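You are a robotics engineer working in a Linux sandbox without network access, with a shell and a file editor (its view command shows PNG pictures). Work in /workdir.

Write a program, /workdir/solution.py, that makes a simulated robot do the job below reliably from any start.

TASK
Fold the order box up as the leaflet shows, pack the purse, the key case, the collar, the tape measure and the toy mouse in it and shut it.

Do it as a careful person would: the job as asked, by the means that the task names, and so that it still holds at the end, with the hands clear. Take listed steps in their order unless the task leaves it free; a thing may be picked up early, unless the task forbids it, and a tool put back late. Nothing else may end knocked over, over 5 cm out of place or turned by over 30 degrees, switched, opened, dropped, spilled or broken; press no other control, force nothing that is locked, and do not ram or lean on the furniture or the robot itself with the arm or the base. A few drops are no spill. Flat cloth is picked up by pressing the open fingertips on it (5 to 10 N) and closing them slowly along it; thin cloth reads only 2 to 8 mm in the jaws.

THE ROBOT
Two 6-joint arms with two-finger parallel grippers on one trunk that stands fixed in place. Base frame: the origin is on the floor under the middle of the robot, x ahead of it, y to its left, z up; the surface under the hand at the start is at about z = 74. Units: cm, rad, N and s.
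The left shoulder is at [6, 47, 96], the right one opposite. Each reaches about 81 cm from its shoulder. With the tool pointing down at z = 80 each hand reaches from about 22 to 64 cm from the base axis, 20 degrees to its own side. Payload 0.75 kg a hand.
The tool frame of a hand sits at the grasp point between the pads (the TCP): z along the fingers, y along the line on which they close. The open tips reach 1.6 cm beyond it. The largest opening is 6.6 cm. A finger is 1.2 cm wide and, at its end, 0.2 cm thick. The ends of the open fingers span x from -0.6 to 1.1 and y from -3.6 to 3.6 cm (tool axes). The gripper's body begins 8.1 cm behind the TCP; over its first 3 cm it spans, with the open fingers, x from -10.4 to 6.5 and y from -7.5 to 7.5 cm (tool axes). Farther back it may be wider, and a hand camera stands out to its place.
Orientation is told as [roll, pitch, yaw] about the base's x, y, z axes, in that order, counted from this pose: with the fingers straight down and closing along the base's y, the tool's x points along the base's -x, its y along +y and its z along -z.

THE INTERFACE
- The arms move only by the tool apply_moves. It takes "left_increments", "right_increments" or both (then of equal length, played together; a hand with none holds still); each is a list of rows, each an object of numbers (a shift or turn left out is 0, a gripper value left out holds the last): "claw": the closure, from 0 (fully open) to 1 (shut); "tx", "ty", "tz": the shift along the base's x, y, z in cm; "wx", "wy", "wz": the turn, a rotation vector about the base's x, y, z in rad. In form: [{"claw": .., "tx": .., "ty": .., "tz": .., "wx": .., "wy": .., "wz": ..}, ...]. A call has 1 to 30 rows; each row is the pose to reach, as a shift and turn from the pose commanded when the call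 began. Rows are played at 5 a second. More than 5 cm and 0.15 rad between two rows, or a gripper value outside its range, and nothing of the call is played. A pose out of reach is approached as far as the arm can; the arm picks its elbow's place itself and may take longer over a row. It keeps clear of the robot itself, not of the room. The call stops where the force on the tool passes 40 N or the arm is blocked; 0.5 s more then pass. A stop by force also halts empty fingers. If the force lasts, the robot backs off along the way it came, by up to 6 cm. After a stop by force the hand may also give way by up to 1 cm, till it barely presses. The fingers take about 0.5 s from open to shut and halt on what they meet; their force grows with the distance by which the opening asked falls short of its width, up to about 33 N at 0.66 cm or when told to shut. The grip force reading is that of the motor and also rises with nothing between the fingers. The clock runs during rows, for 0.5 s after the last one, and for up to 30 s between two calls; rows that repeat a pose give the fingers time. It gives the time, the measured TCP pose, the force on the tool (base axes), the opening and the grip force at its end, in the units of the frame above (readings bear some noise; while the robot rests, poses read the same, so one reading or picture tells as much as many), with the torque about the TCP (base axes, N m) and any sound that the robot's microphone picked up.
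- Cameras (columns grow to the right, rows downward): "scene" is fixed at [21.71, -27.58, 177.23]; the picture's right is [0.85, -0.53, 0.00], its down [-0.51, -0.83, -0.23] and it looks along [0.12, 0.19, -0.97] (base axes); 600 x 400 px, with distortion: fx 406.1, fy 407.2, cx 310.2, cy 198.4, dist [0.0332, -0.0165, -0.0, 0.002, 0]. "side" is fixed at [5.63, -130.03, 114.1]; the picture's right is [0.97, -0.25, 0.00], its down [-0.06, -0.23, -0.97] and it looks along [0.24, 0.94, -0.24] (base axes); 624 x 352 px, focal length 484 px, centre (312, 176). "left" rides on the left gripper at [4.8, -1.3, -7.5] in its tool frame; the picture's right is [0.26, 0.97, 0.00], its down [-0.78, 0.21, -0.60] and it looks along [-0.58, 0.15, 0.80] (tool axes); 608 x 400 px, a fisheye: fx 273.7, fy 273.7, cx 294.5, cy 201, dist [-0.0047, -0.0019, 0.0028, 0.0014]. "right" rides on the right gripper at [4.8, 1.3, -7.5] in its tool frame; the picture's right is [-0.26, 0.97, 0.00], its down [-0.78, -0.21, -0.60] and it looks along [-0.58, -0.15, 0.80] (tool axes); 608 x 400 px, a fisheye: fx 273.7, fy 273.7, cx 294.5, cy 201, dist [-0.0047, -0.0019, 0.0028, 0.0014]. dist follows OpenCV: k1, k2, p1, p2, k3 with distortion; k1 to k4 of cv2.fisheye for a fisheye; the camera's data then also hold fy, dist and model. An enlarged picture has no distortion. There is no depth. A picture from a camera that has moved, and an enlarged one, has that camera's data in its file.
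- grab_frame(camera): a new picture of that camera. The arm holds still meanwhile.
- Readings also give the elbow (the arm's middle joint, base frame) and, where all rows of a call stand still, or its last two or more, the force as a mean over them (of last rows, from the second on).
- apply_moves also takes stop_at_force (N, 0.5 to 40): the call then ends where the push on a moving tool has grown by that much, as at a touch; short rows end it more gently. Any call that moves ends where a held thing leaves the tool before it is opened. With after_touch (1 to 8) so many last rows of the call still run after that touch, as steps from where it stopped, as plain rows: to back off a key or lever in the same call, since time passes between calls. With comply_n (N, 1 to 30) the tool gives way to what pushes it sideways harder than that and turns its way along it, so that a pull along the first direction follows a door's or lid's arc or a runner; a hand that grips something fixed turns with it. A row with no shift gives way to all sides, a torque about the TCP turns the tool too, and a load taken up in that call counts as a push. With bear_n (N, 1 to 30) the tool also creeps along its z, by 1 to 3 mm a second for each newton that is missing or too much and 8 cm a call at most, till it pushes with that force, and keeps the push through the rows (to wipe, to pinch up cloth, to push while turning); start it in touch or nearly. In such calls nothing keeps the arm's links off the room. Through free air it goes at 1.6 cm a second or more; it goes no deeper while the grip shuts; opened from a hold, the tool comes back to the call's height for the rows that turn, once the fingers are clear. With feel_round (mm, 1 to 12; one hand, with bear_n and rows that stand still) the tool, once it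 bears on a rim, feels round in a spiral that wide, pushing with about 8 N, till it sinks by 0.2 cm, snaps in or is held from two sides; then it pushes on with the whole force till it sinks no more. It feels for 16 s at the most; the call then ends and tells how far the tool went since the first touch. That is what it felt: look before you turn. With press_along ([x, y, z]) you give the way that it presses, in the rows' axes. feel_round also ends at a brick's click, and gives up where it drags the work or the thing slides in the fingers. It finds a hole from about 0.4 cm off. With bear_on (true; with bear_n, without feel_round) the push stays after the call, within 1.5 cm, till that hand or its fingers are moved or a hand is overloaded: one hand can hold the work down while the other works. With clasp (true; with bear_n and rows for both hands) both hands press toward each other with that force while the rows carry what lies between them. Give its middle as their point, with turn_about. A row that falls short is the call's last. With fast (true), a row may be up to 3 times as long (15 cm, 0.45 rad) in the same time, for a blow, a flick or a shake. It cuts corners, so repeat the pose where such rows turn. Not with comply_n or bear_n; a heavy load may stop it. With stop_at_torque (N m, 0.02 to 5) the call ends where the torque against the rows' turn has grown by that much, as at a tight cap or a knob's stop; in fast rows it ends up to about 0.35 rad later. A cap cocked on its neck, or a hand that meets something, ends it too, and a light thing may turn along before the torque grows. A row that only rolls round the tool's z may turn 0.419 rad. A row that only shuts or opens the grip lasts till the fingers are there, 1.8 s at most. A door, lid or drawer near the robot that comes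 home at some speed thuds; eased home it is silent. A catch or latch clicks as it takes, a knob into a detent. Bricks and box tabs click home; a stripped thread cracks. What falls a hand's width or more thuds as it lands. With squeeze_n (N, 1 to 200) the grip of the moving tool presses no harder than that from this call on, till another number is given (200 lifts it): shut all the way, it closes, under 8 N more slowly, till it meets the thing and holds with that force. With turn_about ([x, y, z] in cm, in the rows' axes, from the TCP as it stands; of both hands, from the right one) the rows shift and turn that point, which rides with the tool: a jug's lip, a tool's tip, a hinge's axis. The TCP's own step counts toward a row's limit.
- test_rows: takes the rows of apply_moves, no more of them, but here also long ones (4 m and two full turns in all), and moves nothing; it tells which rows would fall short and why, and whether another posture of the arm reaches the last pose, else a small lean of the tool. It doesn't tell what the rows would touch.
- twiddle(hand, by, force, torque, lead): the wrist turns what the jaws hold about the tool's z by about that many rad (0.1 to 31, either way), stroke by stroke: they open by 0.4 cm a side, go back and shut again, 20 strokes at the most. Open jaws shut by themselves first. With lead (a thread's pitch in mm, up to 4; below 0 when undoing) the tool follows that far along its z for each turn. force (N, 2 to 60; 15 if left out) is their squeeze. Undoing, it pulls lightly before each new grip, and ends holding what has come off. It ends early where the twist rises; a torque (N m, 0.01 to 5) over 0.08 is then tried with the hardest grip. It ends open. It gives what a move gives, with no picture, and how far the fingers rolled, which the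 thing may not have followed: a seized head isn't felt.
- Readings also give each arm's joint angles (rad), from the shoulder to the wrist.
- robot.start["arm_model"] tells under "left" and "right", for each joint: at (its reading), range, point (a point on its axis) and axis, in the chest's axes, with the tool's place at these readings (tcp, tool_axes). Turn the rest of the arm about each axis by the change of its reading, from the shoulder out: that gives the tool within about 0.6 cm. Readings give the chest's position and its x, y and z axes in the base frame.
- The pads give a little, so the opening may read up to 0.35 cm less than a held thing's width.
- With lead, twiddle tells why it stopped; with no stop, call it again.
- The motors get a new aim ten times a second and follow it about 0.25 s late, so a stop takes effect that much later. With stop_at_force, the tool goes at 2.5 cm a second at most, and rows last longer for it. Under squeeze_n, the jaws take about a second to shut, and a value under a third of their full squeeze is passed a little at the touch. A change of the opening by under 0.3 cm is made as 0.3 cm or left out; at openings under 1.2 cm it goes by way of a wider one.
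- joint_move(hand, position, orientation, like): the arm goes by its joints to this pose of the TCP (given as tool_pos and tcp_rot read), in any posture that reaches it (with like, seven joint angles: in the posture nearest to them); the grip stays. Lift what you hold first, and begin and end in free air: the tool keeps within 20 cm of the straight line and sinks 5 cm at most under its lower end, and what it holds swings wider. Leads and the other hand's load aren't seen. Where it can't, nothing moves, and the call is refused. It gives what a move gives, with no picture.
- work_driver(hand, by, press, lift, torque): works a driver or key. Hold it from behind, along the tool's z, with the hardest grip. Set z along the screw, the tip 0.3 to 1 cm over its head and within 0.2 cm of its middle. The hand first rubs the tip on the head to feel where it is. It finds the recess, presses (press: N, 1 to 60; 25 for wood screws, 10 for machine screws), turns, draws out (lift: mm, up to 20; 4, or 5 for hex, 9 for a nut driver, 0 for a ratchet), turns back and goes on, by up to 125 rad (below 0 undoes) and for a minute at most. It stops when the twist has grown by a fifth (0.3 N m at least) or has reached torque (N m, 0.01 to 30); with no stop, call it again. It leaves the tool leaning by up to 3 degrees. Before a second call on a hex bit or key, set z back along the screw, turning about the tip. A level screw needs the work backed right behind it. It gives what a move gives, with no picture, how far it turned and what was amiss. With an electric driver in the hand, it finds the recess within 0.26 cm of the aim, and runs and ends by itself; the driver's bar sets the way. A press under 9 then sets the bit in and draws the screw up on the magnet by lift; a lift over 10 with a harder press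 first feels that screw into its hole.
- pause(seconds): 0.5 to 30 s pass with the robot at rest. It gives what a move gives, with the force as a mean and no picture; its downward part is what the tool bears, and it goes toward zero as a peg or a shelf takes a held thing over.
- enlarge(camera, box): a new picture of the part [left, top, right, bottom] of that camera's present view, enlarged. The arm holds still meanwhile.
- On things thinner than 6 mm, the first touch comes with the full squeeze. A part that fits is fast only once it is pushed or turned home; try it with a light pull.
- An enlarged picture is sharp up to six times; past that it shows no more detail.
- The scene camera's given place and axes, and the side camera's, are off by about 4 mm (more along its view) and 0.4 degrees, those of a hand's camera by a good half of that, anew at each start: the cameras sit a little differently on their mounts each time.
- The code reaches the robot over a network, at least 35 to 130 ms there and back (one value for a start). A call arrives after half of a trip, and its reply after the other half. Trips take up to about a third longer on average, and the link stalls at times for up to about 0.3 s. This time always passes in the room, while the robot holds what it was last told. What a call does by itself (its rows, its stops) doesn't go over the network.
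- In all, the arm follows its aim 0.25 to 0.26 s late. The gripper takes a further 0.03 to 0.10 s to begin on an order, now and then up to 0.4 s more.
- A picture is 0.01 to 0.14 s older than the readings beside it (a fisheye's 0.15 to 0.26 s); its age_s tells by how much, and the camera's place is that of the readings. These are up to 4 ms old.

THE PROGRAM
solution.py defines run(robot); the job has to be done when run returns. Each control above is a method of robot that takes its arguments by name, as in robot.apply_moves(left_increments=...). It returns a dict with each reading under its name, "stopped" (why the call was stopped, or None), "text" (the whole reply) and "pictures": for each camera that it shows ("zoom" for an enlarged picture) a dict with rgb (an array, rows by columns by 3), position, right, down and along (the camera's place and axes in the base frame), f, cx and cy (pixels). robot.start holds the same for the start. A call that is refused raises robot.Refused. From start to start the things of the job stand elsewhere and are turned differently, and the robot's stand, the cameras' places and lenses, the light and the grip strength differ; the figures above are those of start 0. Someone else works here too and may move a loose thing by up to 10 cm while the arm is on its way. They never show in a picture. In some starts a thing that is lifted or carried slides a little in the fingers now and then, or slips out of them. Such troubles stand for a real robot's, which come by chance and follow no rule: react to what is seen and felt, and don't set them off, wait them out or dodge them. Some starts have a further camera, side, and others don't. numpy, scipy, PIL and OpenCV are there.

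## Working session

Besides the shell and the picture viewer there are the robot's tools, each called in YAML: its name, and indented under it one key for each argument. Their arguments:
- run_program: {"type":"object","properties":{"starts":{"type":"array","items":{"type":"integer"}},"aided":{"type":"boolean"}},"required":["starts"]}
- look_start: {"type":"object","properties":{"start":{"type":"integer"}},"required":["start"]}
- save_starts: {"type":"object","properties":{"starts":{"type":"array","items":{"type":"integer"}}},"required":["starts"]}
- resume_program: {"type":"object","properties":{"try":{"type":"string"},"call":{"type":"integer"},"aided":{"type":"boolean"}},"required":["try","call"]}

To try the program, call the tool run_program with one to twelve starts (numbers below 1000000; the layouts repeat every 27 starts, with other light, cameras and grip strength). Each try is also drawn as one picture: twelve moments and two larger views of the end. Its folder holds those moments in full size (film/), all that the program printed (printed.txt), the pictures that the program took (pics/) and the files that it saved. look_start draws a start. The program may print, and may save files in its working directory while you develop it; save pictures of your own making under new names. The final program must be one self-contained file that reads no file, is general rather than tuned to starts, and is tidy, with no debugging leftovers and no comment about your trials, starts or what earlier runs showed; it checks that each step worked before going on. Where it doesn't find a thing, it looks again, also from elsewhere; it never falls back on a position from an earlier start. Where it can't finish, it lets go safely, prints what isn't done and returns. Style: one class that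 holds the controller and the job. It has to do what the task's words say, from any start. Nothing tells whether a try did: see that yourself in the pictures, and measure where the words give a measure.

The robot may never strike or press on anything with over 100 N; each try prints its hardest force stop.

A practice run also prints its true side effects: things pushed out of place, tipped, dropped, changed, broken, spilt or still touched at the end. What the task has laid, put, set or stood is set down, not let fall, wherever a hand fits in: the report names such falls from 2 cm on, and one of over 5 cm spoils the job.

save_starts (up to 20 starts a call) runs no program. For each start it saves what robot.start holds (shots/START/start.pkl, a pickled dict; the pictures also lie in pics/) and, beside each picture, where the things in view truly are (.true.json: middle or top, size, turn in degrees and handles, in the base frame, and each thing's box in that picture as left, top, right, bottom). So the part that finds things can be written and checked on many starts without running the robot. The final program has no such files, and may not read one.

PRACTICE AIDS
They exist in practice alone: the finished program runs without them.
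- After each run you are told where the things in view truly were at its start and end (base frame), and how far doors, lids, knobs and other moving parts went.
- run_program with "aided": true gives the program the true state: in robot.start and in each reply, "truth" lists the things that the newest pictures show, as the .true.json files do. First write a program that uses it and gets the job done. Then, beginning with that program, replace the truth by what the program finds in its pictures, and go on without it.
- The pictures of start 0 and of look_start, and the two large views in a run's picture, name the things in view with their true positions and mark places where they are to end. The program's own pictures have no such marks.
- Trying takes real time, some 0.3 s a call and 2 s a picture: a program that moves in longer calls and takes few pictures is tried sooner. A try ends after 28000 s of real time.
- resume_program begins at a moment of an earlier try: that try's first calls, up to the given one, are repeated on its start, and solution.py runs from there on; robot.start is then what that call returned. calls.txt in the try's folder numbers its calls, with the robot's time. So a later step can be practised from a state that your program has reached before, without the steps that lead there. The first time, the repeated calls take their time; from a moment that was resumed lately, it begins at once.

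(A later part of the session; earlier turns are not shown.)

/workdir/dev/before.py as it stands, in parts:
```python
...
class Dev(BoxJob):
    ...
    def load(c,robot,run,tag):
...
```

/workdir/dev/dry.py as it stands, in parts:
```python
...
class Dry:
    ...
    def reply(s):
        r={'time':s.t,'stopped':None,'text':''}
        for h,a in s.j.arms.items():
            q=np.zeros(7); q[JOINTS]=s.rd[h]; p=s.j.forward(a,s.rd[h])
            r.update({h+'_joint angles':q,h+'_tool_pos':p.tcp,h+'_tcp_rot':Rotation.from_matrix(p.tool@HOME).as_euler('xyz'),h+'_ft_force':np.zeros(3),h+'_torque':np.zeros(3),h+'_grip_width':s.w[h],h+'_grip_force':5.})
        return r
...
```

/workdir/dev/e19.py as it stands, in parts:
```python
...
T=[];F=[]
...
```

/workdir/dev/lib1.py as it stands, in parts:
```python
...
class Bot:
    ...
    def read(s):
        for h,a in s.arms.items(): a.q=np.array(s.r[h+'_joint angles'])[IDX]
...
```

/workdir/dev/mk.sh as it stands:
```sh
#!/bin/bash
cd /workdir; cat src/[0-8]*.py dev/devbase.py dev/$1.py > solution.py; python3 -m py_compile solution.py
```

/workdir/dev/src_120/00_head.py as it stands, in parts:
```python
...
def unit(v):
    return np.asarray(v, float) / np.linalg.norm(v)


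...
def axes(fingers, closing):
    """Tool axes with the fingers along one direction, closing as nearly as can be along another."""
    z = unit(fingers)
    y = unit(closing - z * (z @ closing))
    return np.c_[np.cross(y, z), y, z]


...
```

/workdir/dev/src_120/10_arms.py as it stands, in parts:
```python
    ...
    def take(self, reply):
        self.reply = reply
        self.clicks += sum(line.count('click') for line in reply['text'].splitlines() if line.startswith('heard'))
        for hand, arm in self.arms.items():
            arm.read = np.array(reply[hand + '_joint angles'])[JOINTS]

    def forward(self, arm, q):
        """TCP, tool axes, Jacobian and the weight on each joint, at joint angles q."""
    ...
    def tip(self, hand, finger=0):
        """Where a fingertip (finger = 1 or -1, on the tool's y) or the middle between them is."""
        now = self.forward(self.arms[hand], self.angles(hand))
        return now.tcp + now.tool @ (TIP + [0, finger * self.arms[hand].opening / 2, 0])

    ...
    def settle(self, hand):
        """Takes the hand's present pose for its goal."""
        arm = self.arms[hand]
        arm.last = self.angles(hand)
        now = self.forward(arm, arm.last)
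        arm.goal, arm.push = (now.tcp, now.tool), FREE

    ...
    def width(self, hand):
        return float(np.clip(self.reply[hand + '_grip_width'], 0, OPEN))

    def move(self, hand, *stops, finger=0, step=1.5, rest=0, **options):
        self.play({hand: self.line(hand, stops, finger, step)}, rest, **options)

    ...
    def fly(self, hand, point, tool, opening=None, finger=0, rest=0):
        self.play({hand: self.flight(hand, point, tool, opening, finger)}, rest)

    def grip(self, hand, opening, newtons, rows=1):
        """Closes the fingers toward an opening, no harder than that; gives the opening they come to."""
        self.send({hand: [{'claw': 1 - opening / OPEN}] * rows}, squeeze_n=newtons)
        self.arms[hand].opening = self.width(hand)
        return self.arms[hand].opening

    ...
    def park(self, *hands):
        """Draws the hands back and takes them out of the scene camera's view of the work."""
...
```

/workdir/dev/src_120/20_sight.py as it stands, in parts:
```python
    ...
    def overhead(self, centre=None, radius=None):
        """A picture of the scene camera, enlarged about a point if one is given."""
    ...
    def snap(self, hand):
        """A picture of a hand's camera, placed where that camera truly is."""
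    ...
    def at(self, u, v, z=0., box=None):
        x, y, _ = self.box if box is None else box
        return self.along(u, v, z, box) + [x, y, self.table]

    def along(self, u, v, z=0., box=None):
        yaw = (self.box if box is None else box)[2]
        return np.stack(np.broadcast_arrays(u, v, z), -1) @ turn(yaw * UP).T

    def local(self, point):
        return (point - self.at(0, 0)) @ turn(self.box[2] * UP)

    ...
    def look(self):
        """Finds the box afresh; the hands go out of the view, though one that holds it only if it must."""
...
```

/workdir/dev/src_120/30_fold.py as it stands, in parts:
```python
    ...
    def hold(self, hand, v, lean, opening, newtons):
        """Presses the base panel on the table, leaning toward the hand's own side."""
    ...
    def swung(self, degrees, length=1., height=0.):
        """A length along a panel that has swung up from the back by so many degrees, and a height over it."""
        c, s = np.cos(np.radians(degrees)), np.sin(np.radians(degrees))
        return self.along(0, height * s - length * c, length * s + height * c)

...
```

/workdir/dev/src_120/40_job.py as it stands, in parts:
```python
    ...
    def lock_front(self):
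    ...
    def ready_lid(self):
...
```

resume_program:
  try: "runs/121_start166"
  call: 394
  aided: true

```text
start 166: the program ran to its end; ended at 1091 s after 140 calls; force stops 1, the hardest at 40 N; side effects: order box is still touched; order box inner is still touched; picture: runs/125_start166/film.png
truly, at the start (base frame, cm): order box middle [42.6, -7.2, 74.1], turned 177.0 degrees; purse middle [69.6, 16.9, 74.9], turned -94.0 degrees; order box inside top [42.6, -7.3, 74.2], turned 177.0 degrees; key case middle [57.1, 29.5, 74.9], turned 137.0 degrees; collar middle [30.9, 17.5, 74.8], turned 144.0 degrees; tape measure middle [48.4, 18.5, 74.8], turned -140.0 degrees; toy mouse middle [58.8, 14.4, 74.9], turned -17.0 degrees; order box right side middle [30.8, -6.6, 74.1], turned to 0.0 degrees (shut 90.0, open 0.0); order box right back ear middle [30.3, -17.7, 74.1], turned to 0.0 degrees (shut 90.0, open 0.0); order box back wall middle [42.0, -18.4, 74.1], turned to -0.0 degrees (shut 90.0, open 0.0); order box right front ear middle [31.4, 4.5, 74.1], turned to -0.0 degrees (shut 90.0, open 0.0); order box front wall middle [43.2, 4.0, 74.1], turned to -0.0 degrees (shut 90.0, open 0.0); brass paw type middle [33.8, 30.0, 75.1], turned -90.0 degrees; brass e type middle [41.8, 30.0, 75.1], turned -90.0 degrees; order box wall top middle [43.3, 6.9, 74.1], turned to -0.0 degrees (shut 90.0, open 0.0); brass h type middle [33.8, 35.5, 75.1], turned -90.0 degrees
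truly, at the end (base frame, cm): order box middle [39.1, 4.5, 74.1], turned -178.0 degrees; purse middle [69.6, 16.9, 74.9], turned -94.0 degrees; order box inside top [39.1, 4.4, 74.2], turned -178.0 degrees; key case middle [57.1, 29.5, 74.9], turned 137.0 degrees; collar middle [30.9, 17.5, 74.8], turned 144.0 degrees; tape measure middle [48.4, 18.5, 74.8], turned -140.0 degrees; toy mouse middle [58.8, 14.4, 74.9], turned -17.0 degrees; order box inner wall middle [38.8, 10.6, 78.7], turned to 64.4 degrees (shut 90.0, open 0.0); order box front wall middle [38.7, 13.2, 76.8], turned to 85.2 degrees (shut 90.0, open 0.0); order box left side middle [48.2, 4.8, 76.8], turned to 89.8 degrees (shut 90.0, open 0.0); order box wall top middle [38.7, 13.2, 79.6], turned to 53.6 degrees (shut 90.0, open 0.0); order box right side middle [29.8, 4.1, 76.8], turned to 87.3 degrees (shut 90.0, open 0.0); order box left front ear middle [44.9, 13.0, 76.8], turned to 89.4 degrees (shut 90.0, open 0.0); order box left back ear middle [45.6, -3.6, 76.8], turned to 88.5 degrees (shut 90.0, open 0.0); order box right front ear middle [32.5, 12.5, 76.9], turned to 89.2 degrees (shut 90.0, open 0.0); order box back wall middle [39.5, -6.2, 75.6], turned to 34.4 degrees (shut 90.0, open 0.0)
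truly, parts that move: order box right side turns from 90 (shut) to 0 (open) degrees: 0 at the start, 0 to 150.7 on the way, 87.3 at the end; order box right back ear turns from 90 (shut) to 0 (open) degrees: 0 at the start, -30.4 to 150.4 on the way, 79.8 at the end; order box back wall turns from 90 (shut) to 0 (open) degrees: -0 at the start, -0.2 to 90.4 on the way, 34.4 at the end; order box right front ear turns from 90 (shut) to 0 (open) degrees: -0 at the start, -30.5 to 155.5 on the way, 89.2 at the end; order box front wall turns from 90 (shut) to 0 (open) degrees: -0 at the start, -0.2 to 90.8 on the way, 85.2 at the end; order box wall top turns from 90 (shut) to 0 (open) degrees: -0 at the start, -0.7 to 100.6 on the way, 53.6 at the end; order box lid flap turns from 90 (shut) to 0 (open) degrees: 0 at the start, 0 to 118.8 on the way, 66.5 at the end; order box inner wall turns from 90 (shut) to 0 (open) degrees: -0 at the start, -0 to 105.5 on the way, 64.4 at the end
9 10.6] w 2.56 0.3
NOTE 110 ['stopped in row 12 (left hand): the held thing left the tool; the commanded pose is now the measured one']
  pinched [40.8, -7.5, 74.2] 1 1 RFE90 LFE90 RS86? LS90 WT75 FW90 IW105 
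 l tip [-0.26  8.04  1.03] err [-0.26 -0.16  0.13] F [-1.3 -2.9 -5.7] w 0.54 22.6
  wiped [40.6, -7.6, 74.1] 1 0 RFE90 LFE90 RS86? LS90 WT79 FW90 IW101 
 l tip [-0.43  8.08  0.68] err [-0.19  0.06 -0.  ] F [-2.   1.6  9. ] w 0.59 7.9
NOTE 122 ['heard: click, click']
  seated [40.6, -7.6, 74.1] 1 0 RFE90 LFE90 RS90? LS90 WT89 FW90 IW91 
look 127 t909 [40.4  -7.32  1.67] err [ 0.6  -0.37] 0.7 q398/456 IW91/92 WT89/88 FW90/90 FW90/89 FFE90/88 FBE88/88 FWg18?/14 NW90/88 NFE90?/88 NBE80/88 NWg12?/16
JUDGE 1 front wall est [90, 88, 92] true [89.5, 88.7, 90.6]
SAVED j1 call 127 t 908.7
  clicks 2
locked [40.6, -7.6, 74.1] 1 0 RFE90? LFE90 RS90 LS90 WT89 FW90 IW91 
  room []
look 138 t917 [40.31 -7.39  1.69] err [ 0.61 -0.34] 0.7 q473/534
  level [0.3  0.18]  level [0.3  0.18]look 146 t938 [39.32  4.08  1.2 ] err [ 0.72 -0.58] 0.2 q296/310
  tip angle 160 r 3.7 push 3.0
  over [39.3, 4.1, 74.1] 2 0 WT89? IW91? A-0
look 159 t971 [39.19  4.27  2.57] err [ 0.69 -0.59] 0.6 q206/222 NBE82/88 NWg92/96
JUDGE 2 near wing est [95] true [92.4]
SAVED j2 call 159 t 970.8
  tip angle 164 r 3.4 push 5.0
  over [39.3, 4.2, 74.1] 2 0 WT89? IW91? A-0
look 169 t996 [39.32  4.3   2.53] err [ 0.81 -0.55] 0.5 q237/305 FWg98/101
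JUDGE 3 far wing est [99] true [97.5]
SAVED j3 call 169 t 996.3
  tip angle 118 r 3.4 push 3.0
  over [39.3, 4.2, 74.1] 2 0 WT89? IW91? A-0
look 179 t1018 [39.45  4.53  2.14] err [ 0.95 -0.32] 0.1 q260/302 F67/66
JUDGE 4 flap est [64] true [67.3]
SAVED j4 call 179 t 1018.1
ready [39.1, 4.4, 74.1] 2 0 WT89? IW91? 
  lifted [39.1, 4.4, 74.1] 2 0 WT73 IW106 A63
 r tip [ -8.21 -12.35  14.66] err [-0.06 -0.11  0.04] F [ -9.1 -14.8  -4.4] w 0.13 11.9
  lowered [39.1, 4.4, 74.1] 2 0 WT73 IW105 A19
 r tip [ -8.2  -20.41   9.11] err [-0.05  0.03 -0.07] F [ 8.1 11.  -1.7] w 0.13 11.9
look 201 t1060 [39.12  4.82  2.46] err [ 0.82 -0.23] 0.5 q295/366 IW105/92 WT73/88 BW63?/16 L10?/-0 NBE80/88 NWg103?/95
JUDGE 5 back wall est [15] true [None]
SAVED j5 call 201 t 1060.2
  under [39.1, 4.5, 74.1] 2 0 WT73 IW105 A20
  up [39.1, 4.5, 74.1] 2 0 WT54 IW64 A90
look 213 t1089 [38.91  4.88  2.55] err [ 0.61 -0.28] 0.5 q359/400 IW64/92 WT54/88 FW85/87 BW34/35 L15?/0 NW87/89
JUDGE 6 back wall est [35] true [None]
SAVED j6 call 213 t 1089.4
raised [39.1, 4.5, 74.1] 2 0 WT54 IW64
```

```bash
cd /workdir; head -20 runs/125_start166/printed.txt | cut -c1-200; grep -c . runs/125_start166/calls.txt; sed -n 395,440p runs/125_start166/calls.txt | tr '\n' ';'; ls runs/125_start166/*.pkl
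```

```text
look 79 t839 [40.8  -7.3   1.59] err [ 0.7  -0.55] 0.6 q349/374 IW0?/14 F14/13 FW0?/88 FFE0?/88 FBE0?/88 FWg0?/14 NW0?/88 NFE0?/88 NBE0?/88 NWg0?/14
begin [40.9, -7.4, 74.1] 1 0 LF14 
  room []
look 87 t839 [40.81 -7.29  1.57] err [ 0.71 -0.54] 0.6 q354/383
  up [40.8, -7.5, 74.1] 1 0 RFE89? LFE90 RS86 LS88 WT8 FW88 IW23 
  free [40.8, -7.5, 74.1] 1 0 RFE89? LFE86 RS86 LS88 FW46 IW14 
  roll [40.8, -7.5, 74.1] 1 0 RFE96 LFE98 RS86? LS87 WT14 FW91 IW30 
  roll [40.8, -7.5, 74.1] 1 0 RFE97 LFE99 RS86? LS87 WT45 FW91 IW32 
  roll [40.8, -7.5, 74.1] 1 0 RFE90 LFE90 RS86? LS89 WT90 FW88 IW35 
  roll [40.8, -7.5, 74.1] 1 0 RFE90 LFE90 RS86? LS89 WT88 FW90 IW27 
  low [40.8, -7.5, 74.1] 1 0 RFE90 LFE90 RS86? LS90 WT101 FW90 IW61 
   l tip [-0.38  6.18  0.28] err [-0.38 -0.02 -0.22] F [-2.9  2.9 10.6] w 2.56 0.3
NOTE 110 ['stopped in row 12 (left hand): the held thing left the tool; the commanded pose is now the measured one']
  pinched [40.8, -7.5, 74.2] 1 1 RFE90 LFE90 RS86? LS90 WT75 FW90 IW105 
 l tip [-0.26  8.04  1.03] err [-0.26 -0.16  0.13] F [-1.3 -2.9 -5.7] w 0.54 22.6
  wiped [40.6, -7.6, 74.1] 1 0 RFE90 LFE90 RS86? LS90 WT79 FW90 IW101 
 l tip [-0.43  8.08  0.68] err [-0.19  0.06 -0.  ] F [-2.   1.6  9. ] w 0.59 7.9
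NOTE 122 ['heard: click, click']
  seated [40.6, -7.6, 74.1] 1 0 RFE90 LFE90 RS90? LS90 WT89 FW90 IW91 
look 127 t909 [40.4  -7.32  1.67] err [ 0.6  -0.37] 0.7 q398/456 IW91/92 WT89/88 FW90/90 FW90/89 FFE90/88 FBE88/88 FWg18?/14 NW90/88 NFE90?/88 NBE80/88 NWg12?/16
534
395 837.0 s joint_move;396 837.8 s joint_move;397 839.2 s apply_moves;398 839.4 s enlarge;399 839.9 s enlarge;400 840.0 s enlarge;401 840.1 s enlarge;402 840.3 s enlarge;403 840.5 s enlarge;404 840.8 s enlarge;405 840.9 s enlarge;406 841.0 s enlarge;407 845.6 s apply_moves;408 847.0 s apply_moves;409 848.8 s apply_moves;410 852.4 s apply_moves;411 853.6 s apply_moves;412 859.4 s apply_moves;413 859.5 s enlarge;414 862.1 s pause;415 864.3 s apply_moves;416 864.4 s enlarge;417 866.2 s apply_moves;418 869.5 s apply_moves;419 871.1 s apply_moves;420 871.2 s enlarge;421 872.7 s apply_moves;422 872.8 s enlarge;423 875.2 s apply_moves;424 875.3 s enlarge;425 877.7 s apply_moves;426 877.8 s enlarge;427 880.6 s apply_moves;428 880.7 s enlarge;429 883.9 s apply_moves;430 884.7 s apply_moves;431 885.7 s apply_moves;432 885.8 s enlarge;433 887.1 s apply_moves;434 889.3 s apply_moves;435 889.4 s enlarge;436 890.4 s apply_moves;437 893.0 s apply_moves;438 893.9 s joint_move;439 898.0 s apply_moves;440 899.0 s apply_moves;runs/125_start166/jd_01.pkl
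runs/125_start166/jd_02.pkl
runs/125_start166/jd_03.pkl
runs/125_start166/jd_04.pkl
runs/125_start166/jd_05.pkl
runs/125_start166/jd_06.pkl
runs/125_start166/st_j1.pkl
runs/125_start166/st_j2.pkl
runs/125_start166/st_j3.pkl
runs/125_start166/st_j4.pkl
runs/125_start166/st_j5.pkl
runs/125_start166/st_j6.pkl
```

```bash
cd /workdir; cat > dev/x15.py <<'E'
import traceback
def begin(robot,run):
    j=Dev.load(robot,run,'prepare'); j.take(robot.start); j.verbose=0
    for h,a in j.arms.items():
        p=j.forward(a,a.read); a.command,a.origin,a.lost,a.opening=a.read.copy(),(p.tcp,p.tool),True,j.width(h); j.settle(h); a.parked=False
    return j
def run(robot):
    j=begin(robot,'122_start166'); j.park('left','right')
    j.box=np.array([40.5,-8.2,0])
    for k in j.folds: j.folds[k]=88 if 'ear' in k.split() else 90 if k in('far wall','near wall') else 13 if k in('inner wall','flap') or 'wing' in k else 0
    j.look()
    j.lock_front()
    play=j.play
    def probe(*a,**k):
        play(*a,**k); n=j.robot.n; T=j.robot.truth
        for cam in (0,'left','right'):
            j.snap(cam) if cam else j.overhead(j.at(0,8.2,4),7)
            got=[T[x]['now'] for x in('order box wall top','order box inner wall') if T[x]['n']>n]
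            if got: break
        print(' ',n,f"{j.reply['time']:.0f}",[f.name for f in traceback.extract_stack()[-4:-1]][:2],got,j.local(j.tip('left')).round(1))
    j.play=probe
    j.ready_lid()
    j.hold('left', -1, 28, 4.5, 18)
    hand='right'
    def stop(degrees, length=14.8, height=3., opening=None, pull=0.):
        normal = j.along(-1, 0) + j.swung(degrees, 0, .22)
        fingers = j.swung(.2 * degrees, 0, -1)
        tool = axes(fingers - unit(normal) * (fingers @ unit(normal)), normal)
        return hinge + j.swung(degrees, length, height), tool, opening, j.swung(degrees, pull, .6 * pull)
    hinge = j.at(-8.15, -8.45)
    j.fly(hand, *stop(0, height=9, opening=5)[:3])
    j.move(hand, stop(0))
    j.grip(hand, 0, 12, 2)
    for degrees in range(8, 65, 8): j.move(hand, stop(degrees, pull=3.5))
E
dev/mk.sh x15
```

```text
(no output)
```

resume_program:
  try: "runs/121_start166"
  call: 394
  aided: true

```text
start 166: the program crashed; ended at 971 s after 107 calls; force stops 0; side effects: order box lid is still touched; order box right back ear is still touched; picture: runs/126_start166/film.png
truly, at the start (base frame, cm): order box middle [42.6, -7.2, 74.1], turned 177.0 degrees; purse middle [69.6, 16.9, 74.9], turned -94.0 degrees; order box inside top [42.6, -7.3, 74.2], turned 177.0 degrees; key case middle [57.1, 29.5, 74.9], turned 137.0 degrees; collar middle [30.9, 17.5, 74.8], turned 144.0 degrees; tape measure middle [48.4, 18.5, 74.8], turned -140.0 degrees; toy mouse middle [58.8, 14.4, 74.9], turned -17.0 degrees; order box right side middle [30.8, -6.6, 74.1], turned to 0.0 degrees (shut 90.0, open 0.0); order box right back ear middle [30.3, -17.7, 74.1], turned to 0.0 degrees (shut 90.0, open 0.0); order box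 back wall middle [42.0, -18.4, 74.1], turned to -0.0 degrees (shut 90.0, open 0.0); order box right front ear middle [31.4, 4.5, 74.1], turned to -0.0 degrees (shut 90.0, open 0.0); order box front wall middle [43.2, 4.0, 74.1], turned to -0.0 degrees (shut 90.0, open 0.0); brass paw type middle [33.8, 30.0, 75.1], turned -90.0 degrees; brass e type middle [41.8, 30.0, 75.1], turned -90.0 degrees; order box wall top middle [43.3, 6.9, 74.1], turned to -0.0 degrees (shut 90.0, open 0.0); brass h type middle [33.8, 35.5, 75.1], turned -90.0 degrees
truly, at the end (base frame, cm): order box middle [39.4, 4.1, 74.1], turned -177.0 degrees; purse middle [69.6, 16.9, 74.9], turned -94.0 degrees; order box inside top [39.4, 4.0, 74.2], turned -177.0 degrees; key case middle [57.1, 29.5, 74.9], turned 137.0 degrees; collar middle [30.9, 17.5, 74.8], turned 144.0 degrees; tape measure middle [48.4, 18.5, 74.8], turned -140.0 degrees; toy mouse middle [58.8, 14.4, 74.9], turned -17.0 degrees; order box back wall middle [39.9, -7.0, 74.1], turned to -0.1 degrees (shut 90.0, open 0.0); order box lid middle [40.4, -17.8, 74.1], turned to 0.2 degrees (shut 90.0, open 0.0); order box right back ear middle [33.5, -4.7, 76.8], turned to 83.5 degrees (shut 90.0, open 0.0); order box left back ear middle [46.0, -3.9, 76.8], turned to 87.7 degrees (shut 90.0, open 0.0); order box right lid wing middle [31.7, -18.6, 76.2], turned to 92.1 degrees (shut 90.0, open 0.0); order box left lid wing middle [51.2, -17.7, 74.8], turned to 18.1 degrees (shut 90.0, open 0.0); order box right side middle [30.3, 3.7, 76.8], turned to 89.9 degrees (shut 90.0, open 0.0); order box left side middle [48.5, 4.5, 76.8], turned to 89.9 degrees (shut 90.0, open 0.0); order box lid flap middle [40.9, -28.1, 74.7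], turned to 14.0 degrees (shut 90.0, open 0.0)
truly, parts that move: order box right side turns from 90 (shut) to 0 (open) degrees: 0 at the start, 0 to 89.9 on the way, 89.9 at the end; order box right back ear turns from 90 (shut) to 0 (open) degrees: 0 at the start, 0 to 83.5 on the way, 83.5 at the end; order box back wall turns from 90 (shut) to 0 (open) degrees: -0 at the start, -0.1 to 1.6 on the way, -0.1 at the end; order box right front ear turns from 90 (shut) to 0 (open) degrees: -0 at the start, -0 to 97.8 on the way, 89.6 at the end; order box front wall turns from 90 (shut) to 0 (open) degrees: -0 at the start, -0 to 90.8 on the way, 89.5 at the end; order box wall top turns from 90 (shut) to 0 (open) degrees: -0 at the start, -0 to 99.9 on the way, 88 at the end; order box lid flap turns from 90 (shut) to 0 (open) degrees: 13.9 at the start, 13.9 to 14 on the way, 14 at the end; order box left back ear turns from 90 (shut) to 0 (open) degrees: 88.4 at the start, 87.7 to 88.4 on the way, 87.7 at the end
  1.6  0.3]
  level [0.3  0.16]  135 924 ['ready_lid', 'place'] [88.0, 91.3] [-0.3  1.6  0.3]
  level [0.3  0.16]  137 928 ['ready_lid', 'place'] [88.0, 91.2] [-1.4 13.7  0.4]
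  139 931 ['ready_lid', 'place'] [88.0, 91.2] [-1.4 13.6  7.9]
  141 935 ['_look', 'look'] [] [-13.   41.5  26.9]
look 145 t935 [39.39  4.04  1.21] err [ 0.68 -0.51] 0.2 q319/362
  146 941 ['action', 'hold'] [88.0, 91.2] [-0.2 -9.4  9.1]
  148 942 ['hold', 'touch_down'] [] [ -0.1 -15.4   1.6]
  152 944 ['hold', 'touch_down'] [] [ -0.3 -15.4   0.4]
  156 948 ['action', 'fold_over'] [] [ -0.2 -15.4   0.3]
  160 950 ['action', 'fold_over'] [] [ -0.2 -15.4   0.3]
  164 956 ['action', 'fold_over'] [] [  0.1 -15.2   0.4]
  168 957 ['fold_over', 'insist'] [] [  0.1 -15.2   0.4]
  tip angle 160 r 3.6 push 3.0
  173 966 ['action', 'fold_over'] [] [  0.1 -15.2   0.3]
  178 971 ['_look', 'look'] [] [  0.1 -15.2   0.3]
look 182 t971 [39.29  4.24  2.86] err [ 0.69 -0.51] -0.1 q193/210 NBE84/88 NWg92/95
JUDGE 2 near wing est [95] true [92.1]
Traceback (most recent call last):
  File "solution.py", line 1719, in run
    j.ready_lid()
    ~~~~~~~~~~~^^
  File "solution.py", line 1536, in ready_lid
    self.stand('near wing', hold, 95, 86, (-8.8, -24), (-1, 0), (0, -1), 4.65, 161, 5, lean=16)
    ~~~~~~~~~~^^^^^^^^^^^^^^^^^^^^^^^^^^^^^^^^^^^^^^^^^^^^^^^^^^^^^^^^^^^^^^^^^^^^^^^^^^^^^^^^^
  File "solution.py", line 1490, in stand
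    self.bend(name, action, expected, least, range(0, 120))
    ~~~~~~~~~^^^^^^^^^^^^^^^^^^^^^^^^^^^^^^^^^^^^^^^^^^^^^^
  File "solution.py", line 1420, in bend
    if self.attempt(action, [name], [expected], [[angle] for angle in angles], slack) >= least:
       ~~~~~~~~~~~~^^^^^^^^^^^^^^^^^^^^^^^^^^^^^^^^^^^^^^^^^^^^^^^^^^^^^^^^^^^^^^^^^^
  File "solution.py", line 1414, in attempt
    self.judge(cam, names, settings, slack)
    ~~~~~~~~~~^^^^^^^^^^^^^^^^^^^^^^^^^^^^^
  File "solution.py", line 1691, in _judge
    s.save(f'j{s.judged}')
    ~~~~~~^^^^^^^^^^^^^^^^
  File "solution.py", line 1613, in save
    pickle.dump((st,s.robot.n,s.robot.truth),open(f'st_{tag}.pkl','wb')); print('SAVED',tag,'call',s.robot.n,'t',s.reply['time'])
    ~~~~~~~~~~~^^^^^^^^^^^^^^^^^^^^^^^^^^^^^^^^^^^^^^^^^^^^^^^^^^^^^^^^^
AttributeError: Can't get local object 'run.<locals>.probe'
```

```bash
cd /workdir; ls; ls dev | head -150; wc -l src/*; diff -r src dev/src_120 && echo same
```

```text
__pycache__
dev
k.pkl
pics
runs
shots
solution.py
src
start0
__pycache__
after.py
before.py
blank.png
col.py
devbase.py
dry.py
dry2.py
dry3.py
dry4.py
e1.py
e10.py
e11.py
e12.py
e13.py
e14.py
e15.py
e16.py
e17.py
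e18.py
e19.py
e2.py
e20.py
e21.py
e22.py
e23.py
e24.py
e25.py
e26.py
e27.py
e28.py
e29.py
e3.py
e30.py
e31.py
e32.py
e33.py
e34.py
e35.py
e36.py
e4.py
e40.py
e41.py
e5.py
e50.py
e6.py
e7.py
e8.py
e9.py
ends.py
final.py
final.sh
final_093.py
final_110.py
final_120.py
fit0.py
fit1.py
fit2.py
kin.py
kin2.py
kinc.py
lay.py
lib.py
lib0.py
lib1.py
m0.png
m1.png
m2.png
mk.sh
mont.py
mouse_set.pkl
patch.py
ref.txt
same.py
set74.py
src_074
src_086
src_087
src_090
src_092
src_093
src_108
src_110
src_120
util.py
v.png
walls.py
x1.py
x10.py
x11.py
x12.py
x13.py
x14.py
x15.py
x2.py
x3.py
x4.py
x5.py
x6.py
x7.py
x8.py
x9.py
x9_full.py
  200 src/00_head.py
  273 src/10_arms.py
  317 src/20_sight.py
  246 src/25_goods.py
  364 src/30_fold.py
  190 src/40_job.py
    3 src/90_tail.py
 1593 total
same
```

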